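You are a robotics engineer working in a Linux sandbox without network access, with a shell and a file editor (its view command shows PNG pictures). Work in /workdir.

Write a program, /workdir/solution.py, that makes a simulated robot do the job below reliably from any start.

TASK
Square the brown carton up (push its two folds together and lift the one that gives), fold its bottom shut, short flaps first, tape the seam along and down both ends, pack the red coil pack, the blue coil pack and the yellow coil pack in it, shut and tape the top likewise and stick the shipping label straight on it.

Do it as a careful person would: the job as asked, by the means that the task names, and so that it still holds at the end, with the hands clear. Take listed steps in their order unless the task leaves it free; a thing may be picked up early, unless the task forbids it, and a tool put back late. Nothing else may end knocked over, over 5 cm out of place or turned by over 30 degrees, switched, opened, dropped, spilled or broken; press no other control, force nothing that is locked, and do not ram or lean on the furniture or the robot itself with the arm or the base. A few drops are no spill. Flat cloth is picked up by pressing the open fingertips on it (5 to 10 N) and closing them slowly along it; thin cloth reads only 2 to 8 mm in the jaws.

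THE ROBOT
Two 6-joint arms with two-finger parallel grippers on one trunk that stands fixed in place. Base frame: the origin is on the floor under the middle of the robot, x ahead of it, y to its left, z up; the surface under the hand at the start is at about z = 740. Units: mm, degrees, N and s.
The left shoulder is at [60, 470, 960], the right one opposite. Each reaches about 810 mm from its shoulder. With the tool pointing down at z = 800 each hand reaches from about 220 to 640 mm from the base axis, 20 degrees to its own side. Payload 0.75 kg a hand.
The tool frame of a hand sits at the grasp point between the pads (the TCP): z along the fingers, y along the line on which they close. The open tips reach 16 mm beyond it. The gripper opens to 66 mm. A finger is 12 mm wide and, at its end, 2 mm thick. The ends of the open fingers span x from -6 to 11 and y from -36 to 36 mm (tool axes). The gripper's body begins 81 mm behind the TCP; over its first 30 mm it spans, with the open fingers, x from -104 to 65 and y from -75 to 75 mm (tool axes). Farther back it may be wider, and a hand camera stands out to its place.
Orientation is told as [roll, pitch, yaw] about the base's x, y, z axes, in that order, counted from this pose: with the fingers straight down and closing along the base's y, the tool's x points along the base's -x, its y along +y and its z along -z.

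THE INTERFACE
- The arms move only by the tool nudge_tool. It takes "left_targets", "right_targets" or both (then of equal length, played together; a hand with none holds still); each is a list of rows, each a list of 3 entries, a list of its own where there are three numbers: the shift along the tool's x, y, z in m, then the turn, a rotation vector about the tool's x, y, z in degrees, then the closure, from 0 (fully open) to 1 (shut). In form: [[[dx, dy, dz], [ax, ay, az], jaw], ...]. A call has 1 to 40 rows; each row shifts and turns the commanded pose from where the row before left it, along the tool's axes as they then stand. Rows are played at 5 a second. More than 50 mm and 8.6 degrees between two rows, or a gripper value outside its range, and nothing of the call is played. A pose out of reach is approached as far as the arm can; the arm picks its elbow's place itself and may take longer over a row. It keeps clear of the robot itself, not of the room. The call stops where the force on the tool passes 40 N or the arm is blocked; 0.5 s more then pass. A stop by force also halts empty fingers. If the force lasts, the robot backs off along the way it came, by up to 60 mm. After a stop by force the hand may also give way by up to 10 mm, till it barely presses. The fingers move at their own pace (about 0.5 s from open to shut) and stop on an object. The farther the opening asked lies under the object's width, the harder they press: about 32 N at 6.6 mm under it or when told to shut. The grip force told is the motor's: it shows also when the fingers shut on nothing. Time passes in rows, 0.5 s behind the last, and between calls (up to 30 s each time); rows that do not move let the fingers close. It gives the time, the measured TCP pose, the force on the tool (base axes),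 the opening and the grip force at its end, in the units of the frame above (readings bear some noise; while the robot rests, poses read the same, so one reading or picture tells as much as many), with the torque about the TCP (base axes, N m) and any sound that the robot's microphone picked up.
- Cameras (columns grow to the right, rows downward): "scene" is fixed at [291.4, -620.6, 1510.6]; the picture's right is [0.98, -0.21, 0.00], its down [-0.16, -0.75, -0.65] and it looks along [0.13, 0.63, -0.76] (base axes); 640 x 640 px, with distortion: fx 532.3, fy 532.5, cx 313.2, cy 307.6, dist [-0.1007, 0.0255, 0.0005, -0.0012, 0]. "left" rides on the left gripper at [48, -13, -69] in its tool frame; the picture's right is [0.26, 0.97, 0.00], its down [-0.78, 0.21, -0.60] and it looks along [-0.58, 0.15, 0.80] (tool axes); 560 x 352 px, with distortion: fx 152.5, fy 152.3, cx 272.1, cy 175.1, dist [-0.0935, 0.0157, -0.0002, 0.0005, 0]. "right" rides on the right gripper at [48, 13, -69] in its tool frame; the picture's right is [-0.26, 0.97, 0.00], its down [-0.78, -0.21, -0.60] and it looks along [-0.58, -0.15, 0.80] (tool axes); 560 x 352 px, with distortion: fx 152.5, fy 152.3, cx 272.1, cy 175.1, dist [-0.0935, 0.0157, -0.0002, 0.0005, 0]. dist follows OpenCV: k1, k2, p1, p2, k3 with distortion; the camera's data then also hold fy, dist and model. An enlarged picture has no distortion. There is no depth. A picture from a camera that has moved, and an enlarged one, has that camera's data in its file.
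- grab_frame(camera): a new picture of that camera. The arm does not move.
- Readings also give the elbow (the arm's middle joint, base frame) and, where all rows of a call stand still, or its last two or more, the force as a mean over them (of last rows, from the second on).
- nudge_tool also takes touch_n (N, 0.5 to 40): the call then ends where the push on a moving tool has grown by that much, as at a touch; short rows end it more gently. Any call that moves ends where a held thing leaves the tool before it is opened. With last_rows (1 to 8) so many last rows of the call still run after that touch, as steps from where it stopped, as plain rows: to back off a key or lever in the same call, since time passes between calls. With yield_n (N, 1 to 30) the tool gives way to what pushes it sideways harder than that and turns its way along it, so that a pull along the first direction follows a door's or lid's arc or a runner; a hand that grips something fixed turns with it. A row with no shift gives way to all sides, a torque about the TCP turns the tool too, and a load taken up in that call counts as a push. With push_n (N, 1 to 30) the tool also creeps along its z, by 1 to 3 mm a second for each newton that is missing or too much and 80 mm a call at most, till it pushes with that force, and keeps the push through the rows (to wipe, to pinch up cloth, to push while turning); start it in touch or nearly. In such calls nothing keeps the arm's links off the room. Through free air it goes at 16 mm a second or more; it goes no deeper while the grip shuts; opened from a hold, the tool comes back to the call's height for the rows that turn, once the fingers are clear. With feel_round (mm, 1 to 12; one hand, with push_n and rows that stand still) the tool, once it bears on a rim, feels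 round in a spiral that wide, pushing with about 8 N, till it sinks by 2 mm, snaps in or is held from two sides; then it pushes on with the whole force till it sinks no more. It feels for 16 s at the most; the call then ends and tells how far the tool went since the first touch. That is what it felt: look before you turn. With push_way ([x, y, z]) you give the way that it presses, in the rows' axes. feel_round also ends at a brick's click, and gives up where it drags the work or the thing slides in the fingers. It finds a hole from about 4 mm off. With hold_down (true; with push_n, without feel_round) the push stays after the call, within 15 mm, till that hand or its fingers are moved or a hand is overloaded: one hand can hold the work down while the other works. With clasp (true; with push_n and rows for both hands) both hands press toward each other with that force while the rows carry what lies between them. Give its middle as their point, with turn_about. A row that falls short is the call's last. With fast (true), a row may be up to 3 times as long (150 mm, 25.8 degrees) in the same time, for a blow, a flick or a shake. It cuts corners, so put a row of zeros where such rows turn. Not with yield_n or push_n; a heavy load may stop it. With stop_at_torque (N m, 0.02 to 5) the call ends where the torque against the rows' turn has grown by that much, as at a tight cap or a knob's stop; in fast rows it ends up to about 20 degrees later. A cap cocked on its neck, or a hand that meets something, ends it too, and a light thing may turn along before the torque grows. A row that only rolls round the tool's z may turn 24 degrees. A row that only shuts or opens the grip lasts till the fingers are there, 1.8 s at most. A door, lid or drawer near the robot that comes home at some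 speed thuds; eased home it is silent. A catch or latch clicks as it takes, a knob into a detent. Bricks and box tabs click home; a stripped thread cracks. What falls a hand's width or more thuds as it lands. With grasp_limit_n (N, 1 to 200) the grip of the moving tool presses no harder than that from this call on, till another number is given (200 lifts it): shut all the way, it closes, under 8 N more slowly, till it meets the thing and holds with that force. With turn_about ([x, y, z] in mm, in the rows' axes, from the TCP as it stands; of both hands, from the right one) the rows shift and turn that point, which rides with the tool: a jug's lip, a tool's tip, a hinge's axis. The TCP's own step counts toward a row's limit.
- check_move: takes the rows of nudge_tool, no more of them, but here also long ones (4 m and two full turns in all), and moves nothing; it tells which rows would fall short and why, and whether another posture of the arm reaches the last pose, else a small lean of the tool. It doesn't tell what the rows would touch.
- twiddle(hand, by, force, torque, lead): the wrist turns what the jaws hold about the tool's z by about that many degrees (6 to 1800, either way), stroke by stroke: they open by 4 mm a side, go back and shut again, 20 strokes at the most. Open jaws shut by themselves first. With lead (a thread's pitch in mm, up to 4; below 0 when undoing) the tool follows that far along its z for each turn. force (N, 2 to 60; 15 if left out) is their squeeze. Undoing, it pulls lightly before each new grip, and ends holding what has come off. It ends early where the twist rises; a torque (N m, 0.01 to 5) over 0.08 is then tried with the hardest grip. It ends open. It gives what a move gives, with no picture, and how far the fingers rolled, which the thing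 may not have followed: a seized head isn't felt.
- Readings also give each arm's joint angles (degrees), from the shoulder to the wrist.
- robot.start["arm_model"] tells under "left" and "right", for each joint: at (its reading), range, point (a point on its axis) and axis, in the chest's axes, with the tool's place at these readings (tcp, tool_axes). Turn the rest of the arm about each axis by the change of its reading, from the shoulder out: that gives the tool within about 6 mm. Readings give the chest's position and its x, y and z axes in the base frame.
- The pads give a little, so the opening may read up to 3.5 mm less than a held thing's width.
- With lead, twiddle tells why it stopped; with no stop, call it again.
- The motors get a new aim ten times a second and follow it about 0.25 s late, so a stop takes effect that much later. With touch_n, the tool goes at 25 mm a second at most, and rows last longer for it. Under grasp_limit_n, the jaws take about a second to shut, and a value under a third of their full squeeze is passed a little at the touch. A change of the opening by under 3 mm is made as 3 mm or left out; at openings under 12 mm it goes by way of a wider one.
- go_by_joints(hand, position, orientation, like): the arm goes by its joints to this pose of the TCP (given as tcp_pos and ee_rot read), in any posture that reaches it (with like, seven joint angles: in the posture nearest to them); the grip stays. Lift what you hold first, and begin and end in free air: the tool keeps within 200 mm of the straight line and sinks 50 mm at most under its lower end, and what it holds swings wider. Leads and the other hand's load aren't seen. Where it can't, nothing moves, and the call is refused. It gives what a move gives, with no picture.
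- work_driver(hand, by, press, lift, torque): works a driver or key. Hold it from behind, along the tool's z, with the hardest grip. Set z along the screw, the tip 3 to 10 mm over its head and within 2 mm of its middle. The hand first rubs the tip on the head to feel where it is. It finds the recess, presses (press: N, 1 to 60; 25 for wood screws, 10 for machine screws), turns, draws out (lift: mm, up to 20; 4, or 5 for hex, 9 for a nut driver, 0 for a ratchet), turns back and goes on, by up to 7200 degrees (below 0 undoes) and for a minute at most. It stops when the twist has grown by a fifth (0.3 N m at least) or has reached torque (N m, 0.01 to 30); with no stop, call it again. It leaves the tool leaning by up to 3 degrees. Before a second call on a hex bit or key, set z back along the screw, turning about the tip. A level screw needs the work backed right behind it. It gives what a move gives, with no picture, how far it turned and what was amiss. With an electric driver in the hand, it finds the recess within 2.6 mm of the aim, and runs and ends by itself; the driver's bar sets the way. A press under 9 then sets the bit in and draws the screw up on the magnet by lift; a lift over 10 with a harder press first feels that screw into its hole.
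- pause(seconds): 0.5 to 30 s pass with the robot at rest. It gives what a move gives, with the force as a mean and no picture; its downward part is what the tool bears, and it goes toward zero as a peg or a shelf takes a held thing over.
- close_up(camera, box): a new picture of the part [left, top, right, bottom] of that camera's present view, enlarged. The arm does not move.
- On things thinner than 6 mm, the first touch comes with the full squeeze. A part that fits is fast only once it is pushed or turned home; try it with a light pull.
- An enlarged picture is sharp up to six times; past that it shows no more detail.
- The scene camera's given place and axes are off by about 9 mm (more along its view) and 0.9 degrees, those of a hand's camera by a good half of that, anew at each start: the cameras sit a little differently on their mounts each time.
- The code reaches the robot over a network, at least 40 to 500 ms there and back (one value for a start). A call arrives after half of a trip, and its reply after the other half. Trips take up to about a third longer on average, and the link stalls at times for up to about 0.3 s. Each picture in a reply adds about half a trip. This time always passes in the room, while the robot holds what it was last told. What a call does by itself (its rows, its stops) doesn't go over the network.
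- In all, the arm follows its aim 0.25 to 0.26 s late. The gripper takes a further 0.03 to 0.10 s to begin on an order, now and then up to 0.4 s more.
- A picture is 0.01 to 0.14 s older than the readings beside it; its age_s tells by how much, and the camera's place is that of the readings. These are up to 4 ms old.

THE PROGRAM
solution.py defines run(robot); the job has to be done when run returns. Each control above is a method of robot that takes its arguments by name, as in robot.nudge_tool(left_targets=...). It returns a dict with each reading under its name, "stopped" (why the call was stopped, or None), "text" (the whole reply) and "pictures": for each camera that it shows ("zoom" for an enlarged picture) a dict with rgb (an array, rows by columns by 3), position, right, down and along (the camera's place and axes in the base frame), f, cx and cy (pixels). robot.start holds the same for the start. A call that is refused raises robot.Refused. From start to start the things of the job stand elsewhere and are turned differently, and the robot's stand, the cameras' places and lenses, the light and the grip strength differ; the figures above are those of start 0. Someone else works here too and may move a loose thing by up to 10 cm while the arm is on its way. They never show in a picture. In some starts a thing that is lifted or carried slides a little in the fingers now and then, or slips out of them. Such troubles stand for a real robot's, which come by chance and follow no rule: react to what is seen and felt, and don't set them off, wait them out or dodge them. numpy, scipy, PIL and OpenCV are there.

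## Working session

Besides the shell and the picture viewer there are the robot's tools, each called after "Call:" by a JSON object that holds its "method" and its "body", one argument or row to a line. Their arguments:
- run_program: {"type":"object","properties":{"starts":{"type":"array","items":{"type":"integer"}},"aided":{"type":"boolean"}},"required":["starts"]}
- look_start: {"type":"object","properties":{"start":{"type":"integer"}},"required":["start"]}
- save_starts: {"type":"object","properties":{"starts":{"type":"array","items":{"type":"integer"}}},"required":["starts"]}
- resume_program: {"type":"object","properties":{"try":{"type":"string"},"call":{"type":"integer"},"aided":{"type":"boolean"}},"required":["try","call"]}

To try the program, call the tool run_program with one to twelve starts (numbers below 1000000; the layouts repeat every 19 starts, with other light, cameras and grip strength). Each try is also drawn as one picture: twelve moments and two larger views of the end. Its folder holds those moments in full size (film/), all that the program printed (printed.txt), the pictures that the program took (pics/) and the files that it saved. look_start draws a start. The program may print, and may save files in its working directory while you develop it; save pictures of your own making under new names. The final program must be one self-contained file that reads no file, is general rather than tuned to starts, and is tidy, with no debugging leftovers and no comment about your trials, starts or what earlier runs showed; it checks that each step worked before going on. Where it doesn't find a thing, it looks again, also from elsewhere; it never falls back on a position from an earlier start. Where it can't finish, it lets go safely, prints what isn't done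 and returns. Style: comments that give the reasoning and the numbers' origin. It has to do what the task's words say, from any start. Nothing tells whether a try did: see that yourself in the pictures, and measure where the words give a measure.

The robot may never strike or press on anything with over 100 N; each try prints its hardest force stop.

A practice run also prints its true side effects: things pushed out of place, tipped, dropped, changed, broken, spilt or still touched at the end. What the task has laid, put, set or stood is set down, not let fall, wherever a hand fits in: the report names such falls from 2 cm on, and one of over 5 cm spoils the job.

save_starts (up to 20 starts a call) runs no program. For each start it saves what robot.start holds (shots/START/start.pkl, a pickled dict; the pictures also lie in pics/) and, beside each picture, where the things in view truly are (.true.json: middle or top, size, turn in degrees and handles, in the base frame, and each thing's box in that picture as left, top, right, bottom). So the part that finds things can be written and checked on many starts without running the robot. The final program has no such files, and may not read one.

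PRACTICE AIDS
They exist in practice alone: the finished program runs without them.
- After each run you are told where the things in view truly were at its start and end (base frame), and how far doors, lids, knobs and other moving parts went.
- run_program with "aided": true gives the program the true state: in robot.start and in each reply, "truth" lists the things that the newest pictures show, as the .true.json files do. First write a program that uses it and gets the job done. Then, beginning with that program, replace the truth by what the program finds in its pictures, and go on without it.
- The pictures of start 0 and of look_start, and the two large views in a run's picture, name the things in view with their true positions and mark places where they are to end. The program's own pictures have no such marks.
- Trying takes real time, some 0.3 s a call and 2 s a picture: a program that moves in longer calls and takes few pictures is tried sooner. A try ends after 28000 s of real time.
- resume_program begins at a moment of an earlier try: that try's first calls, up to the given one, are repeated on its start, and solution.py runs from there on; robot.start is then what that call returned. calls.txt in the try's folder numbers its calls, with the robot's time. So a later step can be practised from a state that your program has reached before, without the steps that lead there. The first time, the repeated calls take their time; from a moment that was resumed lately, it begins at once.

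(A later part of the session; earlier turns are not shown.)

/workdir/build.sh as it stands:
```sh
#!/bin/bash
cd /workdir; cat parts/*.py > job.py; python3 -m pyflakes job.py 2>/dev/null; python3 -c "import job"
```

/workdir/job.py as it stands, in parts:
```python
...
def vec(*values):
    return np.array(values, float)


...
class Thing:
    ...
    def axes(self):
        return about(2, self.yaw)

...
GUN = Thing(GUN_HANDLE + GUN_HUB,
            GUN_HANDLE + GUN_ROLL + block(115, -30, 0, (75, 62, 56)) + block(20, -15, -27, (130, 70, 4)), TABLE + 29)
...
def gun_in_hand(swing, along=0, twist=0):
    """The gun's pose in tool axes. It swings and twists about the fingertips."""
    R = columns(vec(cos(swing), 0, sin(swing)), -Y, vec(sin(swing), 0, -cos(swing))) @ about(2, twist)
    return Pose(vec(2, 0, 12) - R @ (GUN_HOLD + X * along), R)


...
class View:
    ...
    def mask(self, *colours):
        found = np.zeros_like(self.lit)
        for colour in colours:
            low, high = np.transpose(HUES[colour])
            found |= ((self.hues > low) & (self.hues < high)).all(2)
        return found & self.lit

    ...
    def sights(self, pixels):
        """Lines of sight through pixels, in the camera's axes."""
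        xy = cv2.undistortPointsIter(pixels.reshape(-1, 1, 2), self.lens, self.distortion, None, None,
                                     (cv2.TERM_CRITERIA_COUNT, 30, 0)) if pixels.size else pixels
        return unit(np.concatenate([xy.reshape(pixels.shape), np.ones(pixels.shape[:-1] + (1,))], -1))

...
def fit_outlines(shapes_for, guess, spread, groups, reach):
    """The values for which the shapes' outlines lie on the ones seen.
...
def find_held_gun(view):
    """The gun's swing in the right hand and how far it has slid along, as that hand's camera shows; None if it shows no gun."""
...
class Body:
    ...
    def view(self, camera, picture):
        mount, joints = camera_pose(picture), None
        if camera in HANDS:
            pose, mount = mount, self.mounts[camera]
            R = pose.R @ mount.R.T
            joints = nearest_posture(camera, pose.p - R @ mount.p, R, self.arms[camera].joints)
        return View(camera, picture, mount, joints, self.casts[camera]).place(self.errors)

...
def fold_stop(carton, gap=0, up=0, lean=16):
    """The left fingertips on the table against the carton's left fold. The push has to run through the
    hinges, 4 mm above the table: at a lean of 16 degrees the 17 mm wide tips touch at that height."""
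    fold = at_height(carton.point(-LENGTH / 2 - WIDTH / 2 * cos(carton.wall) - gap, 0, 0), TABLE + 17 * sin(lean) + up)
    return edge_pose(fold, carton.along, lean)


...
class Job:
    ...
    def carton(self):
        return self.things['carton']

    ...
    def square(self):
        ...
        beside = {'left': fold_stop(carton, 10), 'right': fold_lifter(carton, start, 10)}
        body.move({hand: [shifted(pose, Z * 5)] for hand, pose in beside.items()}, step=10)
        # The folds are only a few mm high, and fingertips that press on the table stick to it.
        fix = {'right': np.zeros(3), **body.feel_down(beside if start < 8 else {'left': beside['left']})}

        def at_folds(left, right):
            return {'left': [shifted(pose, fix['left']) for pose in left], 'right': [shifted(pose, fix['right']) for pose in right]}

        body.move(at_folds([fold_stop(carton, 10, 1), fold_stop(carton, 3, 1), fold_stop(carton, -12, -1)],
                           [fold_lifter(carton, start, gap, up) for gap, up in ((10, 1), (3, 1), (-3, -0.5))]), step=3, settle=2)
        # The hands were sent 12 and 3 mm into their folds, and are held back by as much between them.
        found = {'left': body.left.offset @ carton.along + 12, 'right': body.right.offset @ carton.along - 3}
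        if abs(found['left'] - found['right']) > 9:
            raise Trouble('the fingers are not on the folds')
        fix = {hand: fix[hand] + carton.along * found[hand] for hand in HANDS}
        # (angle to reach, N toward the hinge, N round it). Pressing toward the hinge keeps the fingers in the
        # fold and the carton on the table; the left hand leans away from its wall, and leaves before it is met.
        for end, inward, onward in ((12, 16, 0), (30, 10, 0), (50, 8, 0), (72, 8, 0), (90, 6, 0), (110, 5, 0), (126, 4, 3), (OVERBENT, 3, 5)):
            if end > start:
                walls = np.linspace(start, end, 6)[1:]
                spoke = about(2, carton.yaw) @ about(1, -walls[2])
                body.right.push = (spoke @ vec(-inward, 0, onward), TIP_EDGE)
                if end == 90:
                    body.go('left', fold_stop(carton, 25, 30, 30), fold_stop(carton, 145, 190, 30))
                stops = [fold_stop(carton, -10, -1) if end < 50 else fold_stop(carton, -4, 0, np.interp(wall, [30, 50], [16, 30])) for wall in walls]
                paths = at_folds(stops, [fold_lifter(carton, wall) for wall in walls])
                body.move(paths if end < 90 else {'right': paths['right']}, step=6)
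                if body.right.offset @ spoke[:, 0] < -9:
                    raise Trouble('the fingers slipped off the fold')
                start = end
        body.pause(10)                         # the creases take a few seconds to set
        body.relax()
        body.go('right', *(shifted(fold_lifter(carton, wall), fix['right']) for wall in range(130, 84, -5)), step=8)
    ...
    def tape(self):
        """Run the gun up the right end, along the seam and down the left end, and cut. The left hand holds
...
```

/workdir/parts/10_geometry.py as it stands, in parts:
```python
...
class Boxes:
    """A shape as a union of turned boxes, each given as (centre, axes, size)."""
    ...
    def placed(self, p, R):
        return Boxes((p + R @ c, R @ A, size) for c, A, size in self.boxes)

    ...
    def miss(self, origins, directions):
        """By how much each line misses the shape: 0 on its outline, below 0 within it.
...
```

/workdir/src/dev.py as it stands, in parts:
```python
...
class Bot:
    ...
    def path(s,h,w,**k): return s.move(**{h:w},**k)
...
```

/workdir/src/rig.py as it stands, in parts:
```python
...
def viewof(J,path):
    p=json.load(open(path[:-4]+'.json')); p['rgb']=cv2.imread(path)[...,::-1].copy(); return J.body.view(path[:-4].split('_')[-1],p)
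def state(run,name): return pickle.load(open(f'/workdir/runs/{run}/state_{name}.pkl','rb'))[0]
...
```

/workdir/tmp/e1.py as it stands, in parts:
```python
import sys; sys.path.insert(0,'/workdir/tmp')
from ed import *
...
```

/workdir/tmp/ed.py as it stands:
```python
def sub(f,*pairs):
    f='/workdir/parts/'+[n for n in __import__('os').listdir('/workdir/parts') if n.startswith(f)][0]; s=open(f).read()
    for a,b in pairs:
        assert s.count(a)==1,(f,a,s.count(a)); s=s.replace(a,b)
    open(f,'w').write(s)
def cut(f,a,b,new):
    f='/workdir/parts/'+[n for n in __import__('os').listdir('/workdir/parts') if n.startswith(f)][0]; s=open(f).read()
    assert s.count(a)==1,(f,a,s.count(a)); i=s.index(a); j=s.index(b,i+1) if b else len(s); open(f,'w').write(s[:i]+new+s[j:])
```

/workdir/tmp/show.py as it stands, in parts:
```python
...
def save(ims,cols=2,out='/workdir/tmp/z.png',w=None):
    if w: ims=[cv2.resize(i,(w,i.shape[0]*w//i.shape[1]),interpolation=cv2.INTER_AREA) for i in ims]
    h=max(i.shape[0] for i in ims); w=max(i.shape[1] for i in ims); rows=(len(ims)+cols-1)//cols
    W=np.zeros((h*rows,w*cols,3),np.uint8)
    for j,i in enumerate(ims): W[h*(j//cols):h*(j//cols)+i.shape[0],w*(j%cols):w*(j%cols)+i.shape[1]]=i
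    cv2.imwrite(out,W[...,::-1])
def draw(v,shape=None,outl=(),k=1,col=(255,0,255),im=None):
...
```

```bash
cd /workdir && cut -c1-170 runs/091*/log.txt; tail -5 runs/091*/printed.txt
```

```text
[62] seen (388.1,-188.2) -89.9 w2 f[0 0 0 0] 1.00 d [13. -1.] true ? lb0 bb0 Fb0 bt0 lt0 Ft0 lw2
table {'left': np.float64(0.2), 'right': np.float64(-0.8)}
[73] 1777 l F[-13  23   7] off[4 7 1] w66.0 r F[ 5 -6  2] off[ 4 -2  2] w66.0 
[74] force [31. 22.] ['attempt2192', 'square1795']
[74] 1795 l F[-14  27  10] off[5 9 1] w66.0 r F[  7 -20  -7] off[-3 -1 -4] w66.0 
[75] 1795 l F[-12  24   8] off[ 5 10  1] w66.0 r F[ -2 -15  -2] off[-2 -4 -4] w65.6 
[76] 1795 l F[12 -5 -6] off[5 8 0] w66.0 r F[ -1 -12   1] off[-2 -4 -5] w66.0 
[77] 1795 l F[ 8 -2 -6] off[5 8 0] w66.0 r F[-12 -14  17] off[ 0 -4 -1] w65.4 
[78] 1010 l F[10 -8 -1] off[-2  1  0] w66.0 
[79] 1795 r F[-9 -9 13] off[0 1 0] w65.4 
[80] 1795 r F[-4 -4 12] off[-1  3  1] w65.6 
[81] 1795 r F[-4 -5  8] off[-2  6 -2] w65.6 
[82] force [ 9. 32.] ['attempt2192', 'square1795']
[82] 1795 r F[-15 -23  17] off[-2 -2  3] w66.0 
[84] 1010 r F[10  8  0] off[-1  1  1] w66.0 
[85] 1010 r F[ 9  4 -2] off[-3  6  0] w66.0 
[91] seen (390.0,-120.7) -90.1 w86 f[0 0 0 0] 1.00 d [ 2. -8.] true [ 389.5 -121.6  818.5] -90.3 bb0 lb0 rb0 Fb0 lt0 bt0 rt0 lw87
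## checkpoint s3 call 91 t None
```

```bash
cd /workdir && python3 - <<'EOF'
import sys; sys.path.insert(0,'/workdir/tmp')
from ed import *
sub('80',("fold_stop(carton, -12, -1)]","fold_stop(carton, -10, -1)]"),("# The hands were sent 12 and 3 mm","# The hands were sent 10 and 3 mm"),("body.left.offset @ carton.along + 12","body.left.offset @ carton.along + 10"),("if abs(found['left'] - found['right']) > 9:","if abs(found['left'] - found['right']) > 8:"),("fold_stop(carton, -10, -1) if end","fold_stop(carton, -8, -1) if end"))
EOF
./build.sh; cat parts/75_roller.py; grep -n "def find_held_gun" -A42 parts/40_seeing.py; for s in 3 7; do sed -n '/checkpoint s14/,$p' runs/085_start$s/log.txt | cut -c1-330; done; cat tmp/gv3.py
```

```text
# ------------------------------------------------------------------------------- laying tape

PLAY = 6                                       # degrees that the gun twists in the jaws when its roller is pushed
TWIST_PER_MM = 4.8                             # ... and by which that pries them open


class Roller:
    """Steers the held gun by its roller. Places are `way` along the seam and `up` from the carton's top.

    Tape sticks only where the roller presses, and is heard to rip off the roll every 19 mm. The force that it
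    takes depends on the arm's friction, so on each wall it is raised until a rip is heard. Round the
    corners the roller goes without force; it would jump them and tear the tape.
    """

    def __init__(self, body, carton, hold, width):
        self.body, self.arm, self.carton, self.hold = body, body.right, carton, hold
        self.axes = columns(-carton.along, carton.across, Z)
        self.width, self.twisting = width, 1
        self.bias = np.zeros(3)

    @property
    def twist(self):
        return self.twisting * np.clip((self.arm.width - self.width) * TWIST_PER_MM, 0, PLAY)

    def held(self, twist):
        return gun_in_hand(*self.hold, twist)

    def axle(self, twist):
        held = self.held(twist)
        return held.p + held.R @ ROLLER

    def pose(self, way, up, lean, twist=0):
        return shifted(roller_at(self.carton, self.held(twist), way, up, lean), self.axes @ self.bias)

    def go(self, way, up, lean, push=(0, 0), twist=0, trim=0, **pace):
        """Move, pushing (onward, down). Along the axes in `trim`, what the roller lacks is added to later moves.
        Returns what was heard."""
        before = len(self.body.heard)
        self.arm.push = (self.axes @ vec(push[0], 0, -push[1]), self.axle(0))
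        self.body.go('right', self.pose(way, up, lean, twist), step=4, **pace)
        tool = self.arm.pose
        self.lack = (self.carton.point(-way, 0, TOP + up) - tool.p - tool.R @ self.axle(self.twist)) @ self.axes
        self.bias += 0.7 * self.lack * trim
        return self.body.heard[before:]

    def climb(self):
        """Start the tape on the right end, and bring the roller up onto the top."""
        for gap in (18, 6):
            self.go(-ON_WALL - gap, TAIL, 3, trim=Y + Z)
        for force in (3, 5, 7, 9, 11):
            if 'rip' in self.go(-ON_WALL, TAIL, 3, (force, 0), PLAY, Y + Z, settle=3):
                break
        else:
            raise Trouble('the tape does not take')
        for up in (-28, -8):
            self.go(-ON_WALL, up, 3, (force + 1, 0), PLAY, Y)
        self.go(-ON_WALL - 2, -8, 0, settle=3)
        self.go(-ON_WALL + 2, ON_TOP, -3, trim=Y)
        self.go(-END + 8, ON_TOP + 3, -8, trim=X + Y)
        self.go(-END + 13, ON_TOP, -8, (0, 2), settle=1)
        self.go(-END + 18, ON_TOP, -9, (1, 6), 2, settle=2)

    def finish(self):
        """Roll on to the left end and down it, the handle leading ever more, then raise the handle till the blade cuts."""
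        for way, lean, trim in ((25, -30, X + Y), (85, -40, X + Y), (END - 12, -42, Y)):
            self.go(way, ON_TOP, lean, (2, 7), PLAY, trim)
        self.go(END - 14, ON_TOP + 2, -55)
        self.twisting = -1
        self.go(ON_WALL - 2, ON_TOP, STEEP)
        self.go(ON_WALL + 6, -6, STEEP, trim=X + Y + Z)
        for force in range(0, 19, 3):
            if 'rip' in self.go(ON_WALL, -6, STEEP, (-force, 0), self.twist, Y + Z, settle=2):
                break
        for up in (-28, TAIL):
            self.go(ON_WALL, up, STEEP, (-force - 2, 0), -PLAY, Y)
        for lean in range(-48, -17, 6):
            if 'snap' in self.go(ON_WALL, TAIL, lean, (-force, 0), -PLAY, turn=2, settle=1):
                break
        self.go(ON_WALL + 37, TAIL + 10, -40)


265:def find_held_gun(view):
266-    """The gun's swing in the right hand and how far it has slid along, as that hand's camera shows; None if it shows no gun."""
267-    def form_for(values):
268-        return GUN.form.placed(*gun_in_hand(*values)[:2]).placed(*view.tool[:2])
269-
270-    red = view.mask('red')
271-    swing = max(range(10, 100, 2), key=lambda s: view.read(red, form_for([s]).samples(10)).mean())
272-    outline = view.outline(red, view.lit & ~red, form_for([swing]), 20)
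273-    fit = fit_outlines(lambda values: [form_for(values)], (swing, 0, 0), (10, 3, 3), [[outline]], 15)
274-    return fit.values[:2] if fit.support > 80 else None
275-
276-
277-def calibrate(views, carton):
278-    """The robot's errors and the flat carton's place that make all views of it agree."""
279-    def shapes_for(values):
280-        for view in views:
281-            view.place(values[3:])
282-        return [carton.moved(*values[:3]).shape()]
283-
284-    outlines = [v.outline(v.mask('card'), v.mask('table'), carton.shape(), 60) for v in views]
285-    fit = fit_outlines(shapes_for, [carton.x, carton.y, carton.yaw, *ERROR_SPREAD * 0], [50, 50, 10, *ERROR_SPREAD],
286-                       [outlines], 45)
287-    carton = carton.moved(*fit.values[:3])
288-    agreement = [np.sum(np.abs(misses(carton.shape(), [o])) < 2) for o in outlines]
289-    return fit.values[3:], carton, agreement
290-
291-
## checkpoint s14 call 539 t None
[559] seen (391.9,-175.9) -40.1 w91 f[84 85 44 43] 0.98 d [0. 2.] true [ 393.2 -176.4  792. ] -40.6 lt87 rt87 bt44 Ft45 lw90
~ tapi 392,-176,-40 9
[561] find red tape gun 130 (354,-571,-54) [-1.6 -0.4  0.7]
[616] heard [' snap']
[619] force [23. 31.] ['attempt2143', 'seal1971']
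[619] heard [' snap', ' snap']
[620] tape [71. -0.] [ 4. -2. -6.] -146,-46:![  5  -4 -13] -128,-46F5:r -101,16:r -96,16:r -50,16:r 25,16:rrrrr 85,16:rrr 128,-6F-12:sr![ 4  1 10] 128,-46F-14:r 128,-46F-12:srsr 165,-36:![-18  -4   4]
[622] heard [' snap']
[630] find red tape gun 130 (355,-575,-54) [-1.3 -1.1  0.5]
[638] seen (392.6,-175.9) -40.5 w90 f[90 90 90 89] 0.95 d [1. 0.] true [ 393.2 -176.4  792. ] -40.6 lt90 rt90 bt90 Ft90 lw90
[638] TROUBLE tape the top: the tape does not cover the seam and both ends ['seal1974']
[638] recover
[646] seen (392.1,-175.9) -40.7 w89 f[90 90 90 89] 0.94 d [-0.  0.] true [ 393.2 -176.4  792. ] -40.6 lt90 rt90 bt90 Ft90 lw90
~ tapi  7
[648] find red tape gun 130 (355,-573,-54) [-1.6  0.3  0.7]
[681] TROUBLE tape the top: the tape does not take ['seal1971', 'tape1951', 'climb1511']
[681] recover
[693] seen (375.5,-159.0) -40.7 w93 f[95 90 90 85] 0.76 d [-17.  17.] true [ 373.7 -158.   792. ] -41.4 lt90 bt90 rt90 Ft90 lw90
[701] find red tape gun 130 (354,-576,-54) [-1.4 -1.   0.4]
[718] seen (397.0,-176.7) -35.7 w90 f[95 90 90 92] 0.88 d [-2.  1.] true [ 398.7 -177.4  792. ] -35.7 lt90 rt90 bt90 Ft90 lw90
~ tapi 397,-177,-36 12
[720] find red tape gun 130 (354,-575,-54) [-1.3 -0.4  1.1]
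[742] TROUBLE tape the top: the gun is not in the hand ['seal1971', 'tape1944', 'weigh_gun1904']
[742] recover
[751] seen (398.6,-177.4) -35.9 w91 f[95 90  4 84] 0.64 d [ 2. -1.] true [ 398.7 -177.4  792. ] -35.7 lt90 bt90 rt90 Ft90 lw90
[757] seen (398.6,-177.4) -35.7 w91 f[95 90  0 84] 0.65 d [ 2. -1.] true [ 398.7 -177.4  792. ] -35.7 lt90 bt90 rt90 Ft90 lw90
[757] seen (398.6,-177.4) -35.7 w91 f[95 90  0 84] 0.64 d [ 2. -1.] true [ 398.7 -177.4  792. ] -35.7 lt90 bt90 rt90 Ft90 lw90
[763] seen (399.7,-176.9) -35.7 w90 f[95 90 85 86] 0.78 d [ 3. -0.] true [ 398.7 -177.4  792. ] -35.7 lt90 bt90 rt90 Ft90 lw90
[763] seen (399.7,-176.9) -35.7 w90 f[95 90 85 87] 0.79 d [ 3. -0.] true [ 398.7 -177.4  792. ] -35.7 lt90 bt90 rt90 Ft90 lw90
[771] find red tape gun 130 (356,-579,-54) [-1.7 -0.6 -0.3]
~ tapi  12
[773] find red tape gun 130 (357,-579,-55) [-0.4 -0.2 -0.7]
[780] !! ['stopped in row 6 (right hand): the held thing left the tool; the commanded pose is now the measured one']
[780] TROUBLE tape the top: stopped in row 6 (right hand): the held thing left the tool; the commanded pose is now the measured one ['seal1970', 'take_gun1915', 'go1009', 'move1006', 'play988', 'call955']
GAVE UP tape the top
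[780] recover
[788] seen (398.4,-178.1) -35.9 w91 f[95 90 84 89] 0.80 d [-1. -1.] true [ 398.7 -177.4  792. ] -35.7 lt90 rt90 bt90 Ft90 lw90
## checkpoint s14 call 533 t None
[555] seen (408.1,-161.4) -35.8 w90 f[86 85 41 43] 0.79 d [ 3. -1.] true [ 408.3 -162.4  792. ] -36.0 lt87 bt44 rt86 Ft45 lw90
~ tapi 408,-161,-36 15
[557] find red tape gun 130 (376,-626,-50) [ 3.8  0.2 -0.3]
[566] TROUBLE tape the top: the gun is not in the hand ['seal1970', 'take_gun1920', 'weigh_gun1904']
[566] recover
[574] seen (409.1,-160.1) -35.8 w91 f[86 85 46 45] 0.94 d [1. 1.] true [ 408.3 -162.4  792. ] -36.0 bt44 lt87 Ft45 rt86 lw90
[575] recover
[583] seen (408.9,-159.8) -35.7 w91 f[86 85 46 45] 0.90 d [-0.  0.] true [ 408.3 -162.4  792. ] -36.0 lt87 bt44 Ft45 rt86 lw90
[584] recover
[592] seen (409.2,-160.1) -35.7 w91 f[86 84 46 46] 0.91 d [ 0. -0.] true [ 408.3 -162.4  792. ] -36.0 lt87 bt44 Ft45 rt86 lw90
GAVE UP tape the top
[593] recover
[601] seen (409.0,-160.0) -35.8 w91 f[86 84 46 45] 0.94 d [-0.  0.] true [ 408.3 -162.4  792. ] -36.0 lt87 bt44 Ft45 rt86 lw90
[609] find red tape gun 130 (373,-631,-51) [ 3.  -1.7  0.1]
import sys; sys.path.insert(0,'/workdir/src')
from rig import *
run=sys.argv[1]; J=state(run,sys.argv[2]); ims=[]
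for n in sys.argv[3:]:
    v=viewof(J,f'/workdir/runs/{run}/pics/{n}_right.png'); x=find_held_gun(v); print(n,x)
    if x is None: ims.append(draw(v,k=3)[60:560,420:900]); continue
    S=GUN.form.placed(*gun_in_hand(*x)[:2]).placed(*v.tool[:2]); o=v.outline(*gun_masks(v),S,20)
    ims.append(draw(v,Boxes(S.boxes[:3]),[o],k=3)[60:560,420:900])
save(ims,3)
```

```bash
cd /workdir && cat tmp/show.py | head -40; python3 - <<'EOF'
import sys; sys.path.insert(0,'/workdir/src')
from rig import *
# which pictures have a held gun: right pictures in runs 085
for s in (3,7):
    calls=[l.split() for l in open(f'runs/085_start{s}/calls.txt') if l[0].isdigit()]
    P=sorted(glob.glob(f'runs/085_start{s}/pics/*.png'),key=lambda p:int(os.path.basename(p).split('_')[0]))
    G=[int(c[0]) for c in calls if c[-1]=='grab_frame']
    P=P[3:] if len(P)==len(G)+3 else P
    print(s,len(P),len(G),[(g,os.path.basename(p)[:-10]) for g,p in zip(G,P) if 'right' in p and (215<g<280 or 556<g<765)])
EOF
```

```text
import sys; sys.path.insert(0,'/workdir')
from job import *
np.set_printoptions(precision=1,suppress=True,linewidth=200)
def save(ims,cols=2,out='/workdir/tmp/z.png',w=None):
    if w: ims=[cv2.resize(i,(w,i.shape[0]*w//i.shape[1]),interpolation=cv2.INTER_AREA) for i in ims]
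    h=max(i.shape[0] for i in ims); w=max(i.shape[1] for i in ims); rows=(len(ims)+cols-1)//cols
    W=np.zeros((h*rows,w*cols,3),np.uint8)
    for j,i in enumerate(ims): W[h*(j//cols):h*(j//cols)+i.shape[0],w*(j%cols):w*(j%cols)+i.shape[1]]=i
    cv2.imwrite(out,W[...,::-1])
def draw(v,shape=None,outl=(),k=1,col=(255,0,255),im=None):
    if im is None: im=cv2.resize(v.rgb,None,fx=k,fy=k,interpolation=cv2.INTER_CUBIC)
    if shape is not None:
      for c,A,h in zip(shape.centres,shape.axes,shape.halves):
        for i in range(3):
            if h[i]<3: continue
            for a,b in itertools.product((-1,1),(-1,1)):
                j,l=(i+1)%3,(i+2)%3; m=c+A[:,j]*h[j]*a+A[:,l]*h[l]*b
                uv=v.pixels(np.linspace(m-A[:,i]*h[i],m+A[:,i]*h[i],12)); uv=uv[(uv!=-9).all(1)]
                if len(uv)>1: cv2.polylines(im,[(((uv+.5)*k-.5)*16).astype(np.int32)],False,col,1,cv2.LINE_AA,4)
    for o in outl:
        for u in v.pixels(v.origin+o.sights[0]@v.axes.T*300): cv2.circle(im,tuple(int(a) for a in (u+.5)*k),1,(0,255,255),-1)
    return im
PAL={'table':(0,140,60),'card':(190,140,80),'red':(255,0,0),'blue':(0,0,255),'yellow':(255,255,0),'orange':(255,120,0),'grey':(200,200,200)}
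def classes(v):
    im=np.zeros_like(v.rgb)
    for c,col in PAL.items(): im[v.mask(c)]=col
    return im
3 235 235 [(217, '252'), (219, '254'), (223, '259'), (225, '261'), (229, '265'), (231, '267'), (238, '274'), (240, '276'), (245, '281'), (247, '283'), (557, '601'), (561, '605'), (563, '607'), (570, '614'), (572, '616'), (574, '618'), (576, '620'), (581, '625'), (583, '627'), (623, '668'), (630, '675'), (632, '677'), (634, '679'), (642, '688'), (644, '690'), (648, '694'), (651, '697'), (658, '704'), (660, '706'), (662, '708'), (664, '710'), (669, '715'), (671, '717'), (694, '740'), (701, '747'), (705, '752'), (714, '761'), (716, '763'), (720, '767'), (722, '769'), (729, '776'), (731, '778'), (733, '780'), (735, '782'), (740, '787'), (742, '789'), (764, '811')]
7 183 183 [(222, '258'), (227, '263'), (229, '265'), (269, '307'), (276, '315'), (278, '317'), (557, '602'), (559, '604'), (566, '611'), (575, '620'), (584, '629'), (593, '639'), (602, '648'), (609, '655')]
```

```bash
cd /workdir && cat > tmp/gv3.py <<'EOF'
import sys; sys.path.insert(0,'/workdir/src')
from rig import *
ims=[]
for a in sys.argv[1:]:
  run,ns=a.split(':'); J=state(run,'s2')
  for n in ns.split(','):
    v=viewof(J,f'/workdir/runs/{run}/pics/{n}_right.png'); x=find_held_gun(v); print(n,x)
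    S=GUN.form.placed(*gun_in_hand(*(x if x is not None else (53,0)))[:2]).placed(*v.tool[:2])
    im=draw(v,Boxes(S.boxes[:1]),k=2); im[cv2.resize(np.uint8(v.mask('red')),None,fx=2,fy=2,interpolation=cv2.INTER_NEAREST)>0,1]=200
    ims.append(im[40:440,270:640])
save(ims,4)
EOF
python3 tmp/gv3.py 085_start7:263,265,611,620 085_start3:782,787,789,811
```

```text
263 [50.7 -2. ]
265 [50.6 -1.8]
611 None
620 None
782 [64.9  4. ]
787 None
789 None
811 [70.   2.2]
```

View /workdir/tmp/z.png

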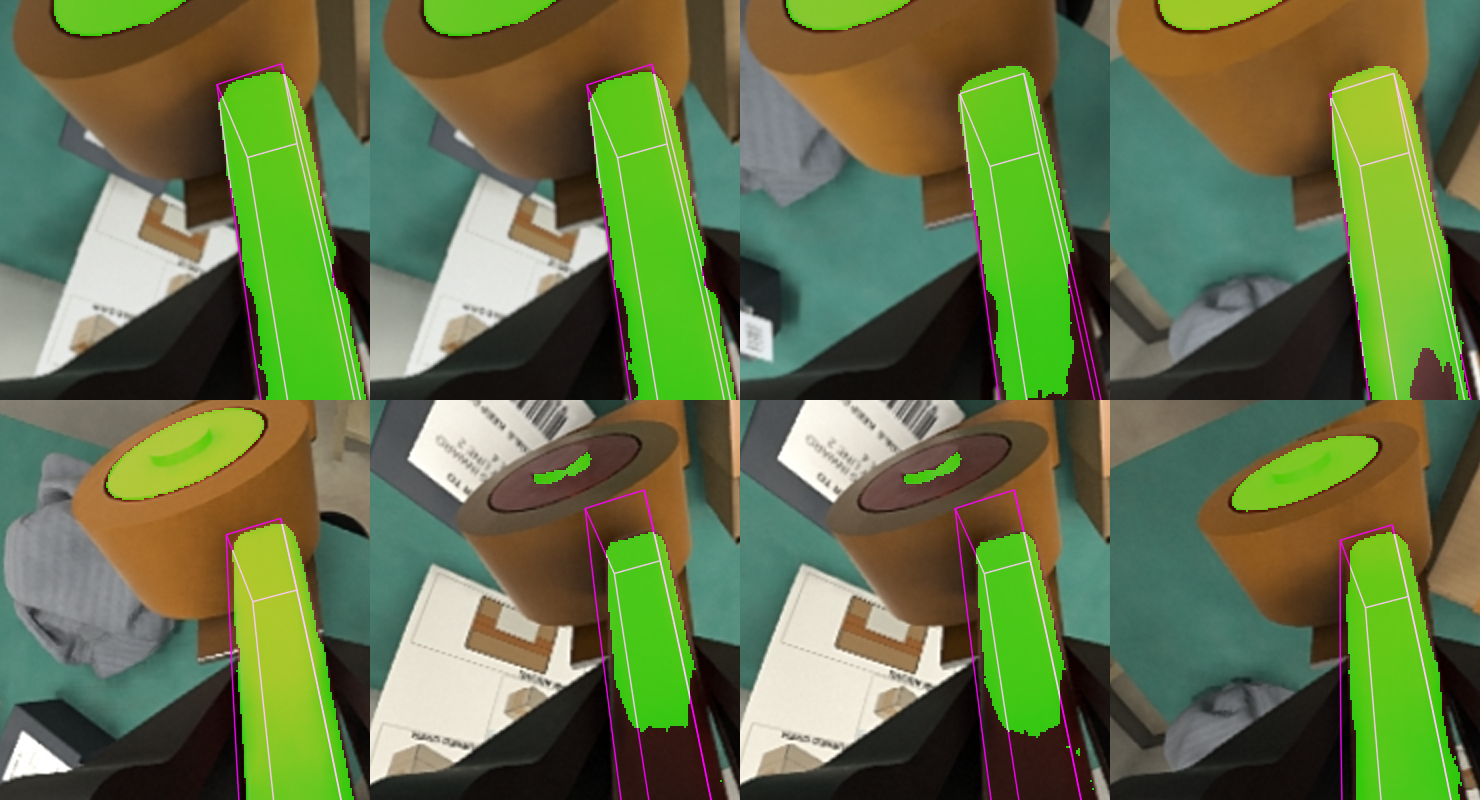

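```bash
cd /workdir && sed -n 1,264p parts/40_seeing.py
```

```text
# ------------------------------------------------------------------------------------ seeing

# Colours as ranges of ln(red / green) and ln(blue / green), which light and shade leave alone.
# A camera's cast is taken out by bringing the table to TABLE_HUE.
TABLE_HUE = vec(-0.49, -0.12)
HUES = {'table': ((-0.80, -0.27), (-0.30, 0.06)), 'card': ((0.07, 0.38), (-0.62, -0.20)),
        'red': ((0.58, 3.0), (-0.55, 0.35)), 'blue': ((-1.6, -0.12), (0.16, 1.5)),
        'yellow': ((-0.05, 0.30), (-3.0, -0.66)), 'orange': ((0.27, 0.75), (-3.0, -0.56)),
        'grey': ((-0.14, 0.14), (-0.17, 0.14))}
RIM_HUES = {'red': (1, -0.1), 'blue': (-0.7, 0.7), 'yellow': (0.1, -1)}
# Brightness, with the table's as 1. The black robot takes on the hue of what is near it, so the dark is
# left out; white paper is told from the grey tray by being bright, though less so in a hand's shadow.
DARK, BRIGHT = 0.42, (1.3, 0.85)

# What is wrong with the robot's own figures: twelve errors of each arm (see true_pose), then shift and
# turn of each camera. The spreads follow the robot's description; the wrists carry most of its 2 to 6 degrees.
ARM_ERRORS = {'left': slice(0, 12), 'right': slice(12, 24)}
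CAMERA_ERRORS = {'left': slice(24, 30), 'right': slice(30, 36), 'scene': slice(36, 42)}
ERROR_SPREAD = vec(*[0.3, 0.3, 0.3, 3, 3, 3, 4, 4, 4, 0.4, 0.4, 0.4] * 2, *[6, 6, 6, 0.5, 0.5, 0.5] * 2,
                   12, 12, 12, 0.9, 0.9, 0.9)


def hues_of(rgb):
    logs = np.log(cv2.GaussianBlur(rgb.astype(np.float32), (0, 0), 0.8) + 3)
    return logs[..., [0, 2]] - logs[..., 1:2]


def colour_cast(rgb):
    """How far this camera shows the green table from TABLE_HUE."""
    hues = hues_of(rgb)
    green = (hues[..., 0] < -0.25) & (np.abs(hues[..., 1] + 0.14) < 0.24) & (rgb[..., 1] > 45)
    return np.median(hues[green], 0) - TABLE_HUE if green.sum() > 500 else np.zeros(2)


def camera_pose(picture):
    u, _, vt = np.linalg.svd(columns(*(vec(*picture[k]) for k in ('right', 'down', 'along'))))
    return Pose(vec(*picture['position']), u @ vt)


class View:
    """A picture and the camera that took it. `mount` is the camera's pose on the tool, whose arm's
    joints read `joints`; the scene camera has none and is mounted in the room."""

    def __init__(self, camera, picture, mount, joints, cast):
        self.camera, self.mount, self.joints = camera, mount, joints
        self.rgb = picture['rgb']
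        self.hues = hues_of(self.rgb) - cast
        self.lit = np.ones(self.rgb.shape[:2], bool)
        light = cv2.GaussianBlur(self.rgb.max(2), (0, 0), 0.8)
        table = light[self.mask('table')]
        self.light = light / (np.median(table) if len(table) > 500 else 90)
        self.lit = self.light > DARK
        self.lens = vec([picture['f'], 0, picture['cx']], [0, picture.get('fy', picture['f']), picture['cy']], [0, 0, 1])
        self.distortion = vec(*picture.get('dist', [0] * 5))
        self.tool = self.origin = self.axes = None

    def place(self, errors):
        self.tool = Pose(np.zeros(3), np.eye(3))
        if self.joints is not None:
            self.tool = true_pose(self.camera, self.joints, errors[ARM_ERRORS[self.camera]])
        error = errors[CAMERA_ERRORS[self.camera]]
        self.origin = self.tool.p + self.tool.R @ (self.mount.p + error[:3])
        self.axes = self.tool.R @ turned(error[3:]) @ self.mount.R
        return self

    def mask(self, *colours):
        found = np.zeros_like(self.lit)
        for colour in colours:
            low, high = np.transpose(HUES[colour])
            found |= ((self.hues > low) & (self.hues < high)).all(2)
        return found & self.lit

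    def pixels(self, points):
        """Where points show; those behind the camera or far off its axis land outside the picture."""
        local = (points - self.origin) @ self.axes
        xy = local[..., :2] / np.maximum(local[..., 2:], 1e-3)
        r2 = (xy * xy).sum(-1, keepdims=True)
        k1, k2 = self.distortion[:2]
        return np.where(r2 < 9, xy * (1 + r2 * (k1 + r2 * k2)) * self.lens.diagonal()[:2] + self.lens[:2, 2], -9)

    def read(self, image, points):
        """The values of `image` where the points show, 0 outside the picture."""
        u, v = np.moveaxis(np.rint(self.pixels(points)).astype(int), -1, 0)
        return np.pad(image, 1)[np.clip(v + 1, 0, image.shape[0] + 1), np.clip(u + 1, 0, image.shape[1] + 1)]

    def sights(self, pixels):
        """Lines of sight through pixels, in the camera's axes."""
        xy = cv2.undistortPointsIter(pixels.reshape(-1, 1, 2), self.lens, self.distortion, None, None,
                                     (cv2.TERM_CRITERIA_COUNT, 30, 0)) if pixels.size else pixels
        return unit(np.concatenate([xy.reshape(pixels.shape), np.ones(pixels.shape[:-1] + (1,))], -1))

    def papers(self, z, area):
        """A mask for each patch of white paper, print and all, that would have about this area at height z."""
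        pale = (np.abs(self.hues) < 0.28).all(2)
        for white in (pale & (self.light > least) for least in BRIGHT):
            for contour in cv2.findContours(np.uint8(white), cv2.RETR_CCOMP, cv2.CHAIN_APPROX_NONE)[0]:
                if len(contour) > 30 and cv2.contourArea(contour, oriented=True) < 0:
                    sights = self.sights(contour[:, 0].astype(float)) @ self.axes.T
                    border = np.float32(sights[:, :2] * (z - self.origin[2]) / np.minimum(sights[:, 2:], -1e-3))
                    hull = cv2.contourArea(cv2.convexHull(border))
                    if 0.3 < hull / area < 1.4 and cv2.contourArea(border) > 0.6 * hull:
                        yield cv2.drawContours(np.zeros(white.shape, np.uint8), [contour], 0, 1, cv2.FILLED) > 0

    def outline(self, inside, outside, near, margin, trusted=None):
        """The border between two masks, within `margin` of the shape `near`, where trusted(origin, rays)."""
        inside = cv2.morphologyEx(inside.astype(np.uint8), cv2.MORPH_OPEN, np.ones((3, 3)))
        contours = cv2.findContours(inside, cv2.RETR_LIST, cv2.CHAIN_APPROX_NONE)[0]
        points = np.concatenate([np.zeros((0, 2), int), *(c[:, 0] for c in contours)])
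        smooth = cv2.GaussianBlur(inside.astype(np.float32), (0, 0), 1.8)
        outward = unit(1e-9 - columns(*(g[points[:, 1], points[:, 0]] for g in np.gradient(smooth)[::-1])))
        steps = np.arange(-2.5, 4.01, 0.5)
        probes = np.moveaxis(points[:, None] + outward[:, None] * steps[:, None], -1, 0)[::-1]
        keep = (ndimage.map_coordinates(inside, probes[..., 1], order=0) > 0) \
            & (ndimage.map_coordinates(outside.astype(np.uint8), probes[..., -1], order=0) > 0)
        points, outward, probes = points[keep].astype(float), outward[keep], probes[:, keep]
        # Summing the inner colour's share across the border places it to a fraction of a pixel.
        colours = columns(*(ndimage.map_coordinates(self.rgb[..., c].astype(float), probes, order=1) for c in range(3)))
        contrast = colours[:, :1] - colours[:, -1:]
        share = np.clip(((colours - colours[:, -1:]) * contrast).sum(2) / ((contrast ** 2).sum(2) + 1), 0, 1)
        points += outward * (steps[0] - 0.25 + 0.5 * share.sum(1, keepdims=True))
        sights = self.sights(np.stack([points, points + outward]))
        rays = sights[0] @ self.axes.T
        close = np.flatnonzero((np.abs(near.miss(self.origin, rays)) < margin) & (trusted(self.origin, rays) if trusted else True))
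        pixel = np.linalg.norm(near.centres.mean(0) - self.origin) / self.lens[0, 0]
        return Outline(self, sights[:, close[::len(close) // 250 + 1]], math.hypot(pixel, 2))


# `sights` holds a line through each border point and one a pixel farther out; `noise` is in mm.
Outline = namedtuple('Outline', 'view sights noise')
Fit = namedtuple('Fit', 'values doubt support')


def misses(shape, outlines, which=0):
    origins = np.concatenate([np.broadcast_to(o.view.origin, o.sights[0].shape) for o in outlines])
    return shape.miss(origins, np.concatenate([o.sights[which] @ o.view.axes.T for o in outlines]))


def fit_outlines(shapes_for, guess, spread, groups, reach):
    """The values for which the shapes' outlines lie on the ones seen.

    shapes_for(values) gives one shape for each group of outlines. Border points count only within a
    band that narrows from `reach` to 3 mm, and only if their outer side faces away from the shape.
    Returns the values, their standard deviations and the number of border points that agree.
    """
    def residuals(values, which=0):
        return np.concatenate([misses(s, g, which) for s, g in zip(shapes_for(values), groups)])

    guess, spread = vec(*guess), vec(*spread)
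    noise = np.concatenate([np.full(o.sights.shape[1], o.noise) for group in groups for o in group])
    values = guess.copy()
    for band in np.r_[reach, np.geomspace(reach, 3, 9), 3]:
        r = residuals(values)
        weights = (residuals(values, 1) > r + 0.05) * np.clip(1 - (r / band) ** 2, 0, 1) / np.hypot(noise, band / 2)
        slopes = columns(*((residuals(values + step) - r) / 0.05 * weights for step in np.eye(len(values)) * 0.05))
        normal = slopes.T @ slopes + np.diag(spread ** -2)
        values = values - np.linalg.solve(normal, slopes.T @ (r * weights) + (values - guess) / spread ** 2)
    residuals(values)
    return Fit(values, np.sqrt(np.linalg.inv(normal).diagonal()), int((weights > 0).sum()))


def search(thing, views, scores, span, turn):
    """Move the thing, by up to `span` mm and `turn` degrees, to where it covers the best of the
    views' score pictures. Returns it and the mean score, summed over the views."""
    points = thing.moved(0, 0, 0).shape().samples(20)
    points = points[::len(points) // 90 + 1]
    size = np.linalg.norm(points[:, :2], axis=1).max()
    step = min(max(span / 8, 4), size / 4)
    while True:
        shifts = np.arange(-span, span + 1, step)
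        places = np.array(list(itertools.product(thing.x + shifts, thing.y + shifts, [0])))
        best = []
        for yaw in thing.yaw + np.linspace(-turn, turn, 2 * math.ceil(math.radians(turn) * size / step / 1.5) + 1):
            trial = places[:, None] + points @ about(2, yaw).T
            total = sum(view.read(score, trial).mean(1) for view, score in zip(views, scores))
            best.append((total.max(), *places[total.argmax(), :2], yaw))
        value, *pose = max(best)
        thing = thing.moved(*pose)
        if step <= 4:
            return thing, value
        span, turn, step = 1.5 * step, min(turn, math.degrees(1.5 * step / size)), max(step / 3, 4)


def carton_masks(view):
    """The carton's pixels, and those against which its outline is to be trusted. So for all things."""
    return view.mask('card', 'orange'), view.mask('table')


def gun_masks(view):
    return view.mask('red'), view.mask('table', 'orange', 'card', 'grey')


def tray_masks(view):
    return view.mask('grey', 'red', 'blue', 'yellow'), view.mask('table')


def label_masks(view, z=LABEL.z):
    paper = np.any([np.zeros_like(view.lit), *view.papers(z, LABEL_LENGTH * LABEL_WIDTH)], 0)
    return paper, ~paper


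def pack_masks(view, colour, z=PACK.z + PACK_SIZE[2] / 2):
    """A pack is known by the white sticker on its top and the rim of its own colour round that.
    The rim is thin and the sticker's glare pales it, so only the direction of its hue counts."""
    along = view.hues @ unit(vec(*RIM_HUES[colour]))
    tinted = along > np.maximum(0.8 * np.linalg.norm(view.hues, axis=2), 0.14)
    stickers = [patch for patch in view.papers(z, np.prod(STICKER_SIZE[:2]))
                if tinted[ndimage.binary_dilation(patch, iterations=2) & ~patch].mean() > 0.35]
    inside = np.any([np.zeros_like(tinted), *stickers], 0)
    return inside, view.lit & ~inside


def find(thing, views, masks, span, turn):
    """The thing where the views show it, within `span` mm and `turn` degrees of where it was; else None."""
    masks = [masks(view) for view in views]
    scores = [inside - 1.5 * view.mask('table') for view, (inside, _) in zip(views, masks)]
    thing, score = search(thing, views, scores, span, turn)
    if score < 0.25:
        return None
    outlines = [view.outline(*pair, thing.shape(), 25) for view, pair in zip(views, masks)]
    fit = fit_outlines(lambda values: [thing.moved(*values).shape()], (thing.x, thing.y, thing.yaw), (15, 15, 10), [outlines], 18)
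    return thing.moved(*fit.values) if fit.support > 40 and fit.doubt.max() < 2 else None


def find_carton(carton, views, room, span=0):
    """The carton as the views show it, and the share of its outline that this explains. It is sought within
    `span` mm of where it was expected; each hinge is first tried through its range."""
    def carton_for(values):
        return replace(carton.moved(*values[:3]), wall=max(values[3], 2), flaps=tuple(values[4:]) or carton.flaps)

    def misfit(values):
        return np.minimum(np.abs(misses(carton_for(values).shape(), outlines)), 10).sum() + np.abs(values - guess).sum() / 2

    masks = [carton_masks(view) for view in views]
    if span:
        carton = search(carton, views, [inside - 2.0 * outside for inside, outside in masks], span, span / 3)[0]
    outlines = [view.outline(*pair, carton.shape(), 60, room.on_bare_table) for view, pair in zip(views, masks)]
    count = sum(o.sights.shape[1] for o in outlines)
    if count < 60:
        return carton, 0
    flaps = () if carton.lying else carton.flaps
    values = guess = vec(carton.x, carton.y, carton.yaw, carton.wall, *flaps)
    for reach in (25, 10):
        for i, angles in enumerate([range(2, 125, 6)] + [range(0, 95, 6)] * len(flaps), 3):
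            trials = [values] + [np.r_[values[:i], angle, values[i + 1:]] for angle in angles]
            values = min(trials, key=misfit)
        fit = fit_outlines(lambda v: [carton_for(v).shape()], values, [15, 15, 8, 8] + [8] * len(flaps), [outlines], reach)
        values = fit.values
    return carton_for(values), fit.support / count


def is_taped(carton, views):
    """Whether the flaps are shut, and no spot of the seam or of the ends below it shows as bare board.
    Tape is 0.25 to 0.6 more orange than the board beside it; glare can hide that, but not from all sides."""
    spots = [(along, TOP, Z) for along in range(-100, 101, 20)]
    spots += [(side * END, TOP - down, side * carton.along) for side in (-1, 1) for down in (12, 28)]
    for along, up, normal in spots:
        points = np.array([carton.point(along, across, up) for across in (0, -48, 48)])
        tints = [view.read(view.hues[..., 0] - view.hues[..., 1], points) for view in views
                 if unit(view.origin - points[0]) @ normal > 0.2]
        if tints and 0.3 < max(tint[0] for tint in tints) and max(tint[0] - tint[1:].max() for tint in tints) < 0.1:
            return False
    return min(carton.flaps[2:]) > 78
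```

```bash
cd /workdir && python3 - <<'EOF'
import sys; sys.path.insert(0,'/workdir/tmp')
from ed import *
cut('40','def find_held_gun','def calibrate','''def find_held_gun(view):
    """The gun's swing in the right hand and how far it has slid along, as that hand's camera shows; None if it shows no gun."""
    def form_for(values):
        return GUN.form.placed(*gun_in_hand(*values)[:2]).placed(*view.tool[:2])

    def overlap(values):
        covered = form_for(values).miss(view.origin, rays) < 0
        return (covered & red[rows, columns_]).sum() / (covered | red[rows, columns_]).sum()

    # The hub is dull in the shade, so here all counts as red that is redder than board and tape.
    red = view.lit & (view.hues @ vec(1, 0.8) > 0.25)
    rows, columns_ = np.multiply(np.nonzero(view.lit[::4, ::4]), 4)
    rays = view.sights(np.c_[columns_, rows].astype(float)) @ view.axes.T
    swing = max(range(24, 92, 3), key=lambda swing: overlap([swing]))
    guess = max(itertools.product(range(swing - 6, swing + 7, 2), range(-16, 17, 8)), key=overlap)
    if overlap(guess) < 0.5:
        return None
    outline = view.outline(red, view.lit & ~red, form_for(guess), 12)
    return fit_outlines(lambda values: [form_for(values)], (*guess, 0), (4, 5, 3), [[outline]], 8).values[:2]


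''')
sub('40',("columns_]).sum() / (covered | red[rows, columns_])","cols]).sum() / (covered | red[rows, cols])"),("rows, columns_ = ","rows, cols = "),("np.c_[columns_, rows]","np.c_[cols, rows]"))
EOF
./build.sh; cat > tmp/gv3.py <<'EOF'
import sys; sys.path.insert(0,'/workdir/src')
from rig import *
ims=[]
for a in sys.argv[1:]:
  run,ns=a.split(':'); J=state(run,'s2')
  for n in ns.split(','):
    v=viewof(J,f'/workdir/runs/{run}/pics/{n}_right.png'); t=time.time(); x=find_held_gun(v); print(n,x,round(time.time()-t,1),end='; ')
    S=GUN.form.placed(*gun_in_hand(*(x if x is not None else (53,0)))[:2]).placed(*v.tool[:2])
    im=cv2.resize(v.rgb,None,fx=2,fy=2,interpolation=cv2.INTER_CUBIC)
    yy,xx=np.mgrid[0:440,270:640]; rays=v.sights(np.c_[(xx.ravel()+.5)/2-.5,(yy.ravel()+.5)/2-.5])@v.axes.T
    m=np.uint8(S.miss(v.origin,rays)<0).reshape(xx.shape); im=im[0:440,270:640].copy()
    cv2.drawContours(im,cv2.findContours(m,cv2.RETR_LIST,cv2.CHAIN_APPROX_NONE)[0],-1,(0,255,255),1)
    ims.append(im[:360,:330])
save(ims,5,w=260)
EOF
python3 tmp/gv3.py 085_start7:258,265,307,611,620 085_start3:261,267,274,283,776,780,782,787,789,811
```

```text
258 [46.3  0.9] 0.5; 265 [51.3 -3.7] 0.4; 307 [53.8 -6.4] 0.3; 611 [47.5  1.1] 0.4; 620 [49.6 -2.9] 0.4; 261 None 0.3; 267 None 0.3; 274 [59.1 -0.2] 0.4; 283 [70.1 -2.4] 0.4; 776 [56.2  4.4] 0.4; 780 [64.9  4.7] 0.4; 782 [64.8  4.7] 0.4; 787 [ 74.1 -16.3] 0.4; 789 [ 74.3 -17.2] 0.4; 811 [70.   3.5] 0.4; 
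```

View /workdir/tmp/z.png

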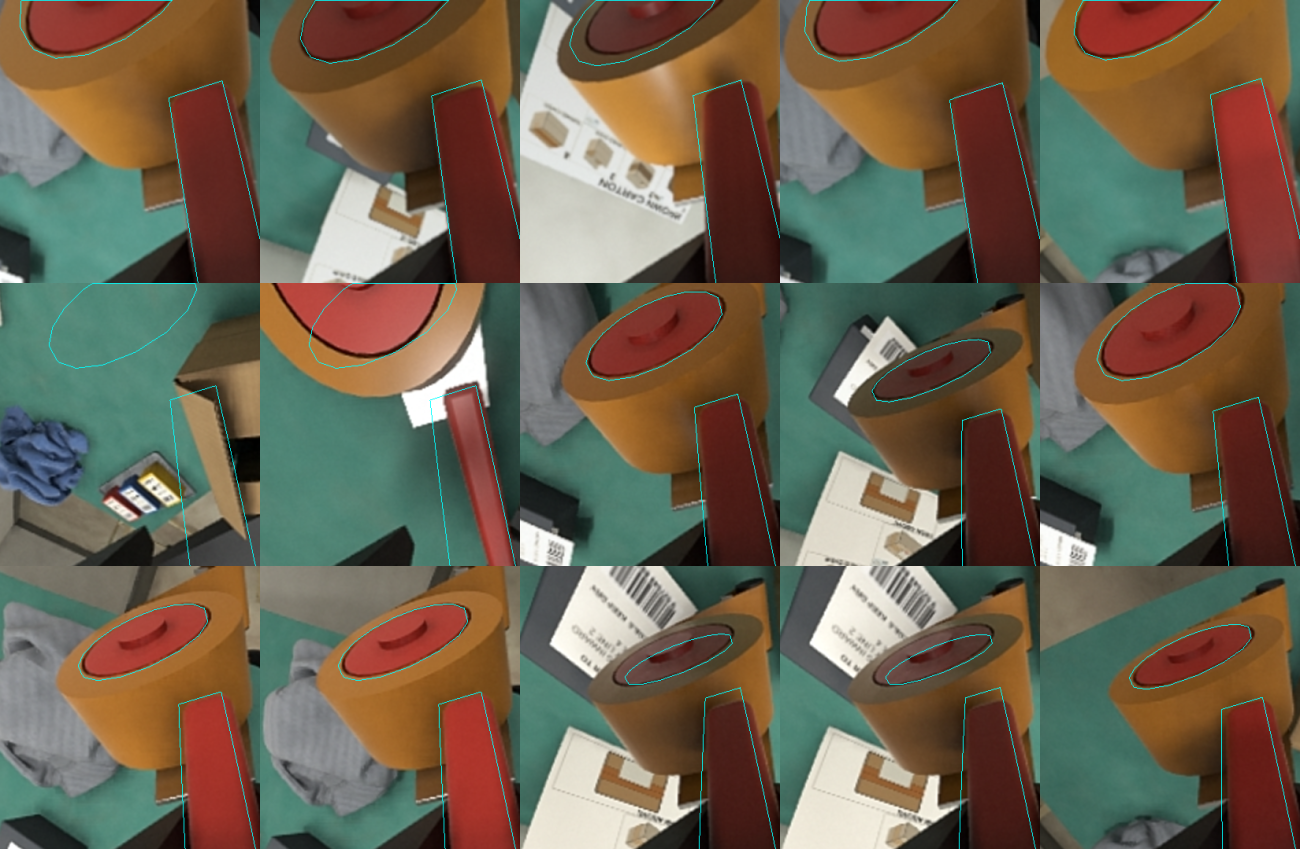

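```bash
cd /workdir && python3 - <<'EOF'
import sys; sys.path.insert(0,'/workdir/src')
from rig import *
ims=[]
for run,n in (('085_start3',787),('085_start3',283),('085_start7',307),('085_start3',780)):
    J=state(run,'s2'); v=viewof(J,f'/workdir/runs/{run}/pics/{n}_right.png')
    r=(v.hues@vec(1,0.8))[0:150,135:300]
    im=np.zeros(r.shape+(3,),np.uint8)
    for t,c in ((-9,(0,0,0)),(0,(0,0,255)),(0.08,(0,255,255)),(0.16,(0,255,0)),(0.25,(255,255,0)),(0.4,(255,0,0))): im[r>t]=c
    im[~v.lit[0:150,135:300]]//=2
    ims.append(cv2.resize(im,None,fx=1.6,fy=1.6,interpolation=0))
save(ims,4)
EOF
```

```text
(no output)
```

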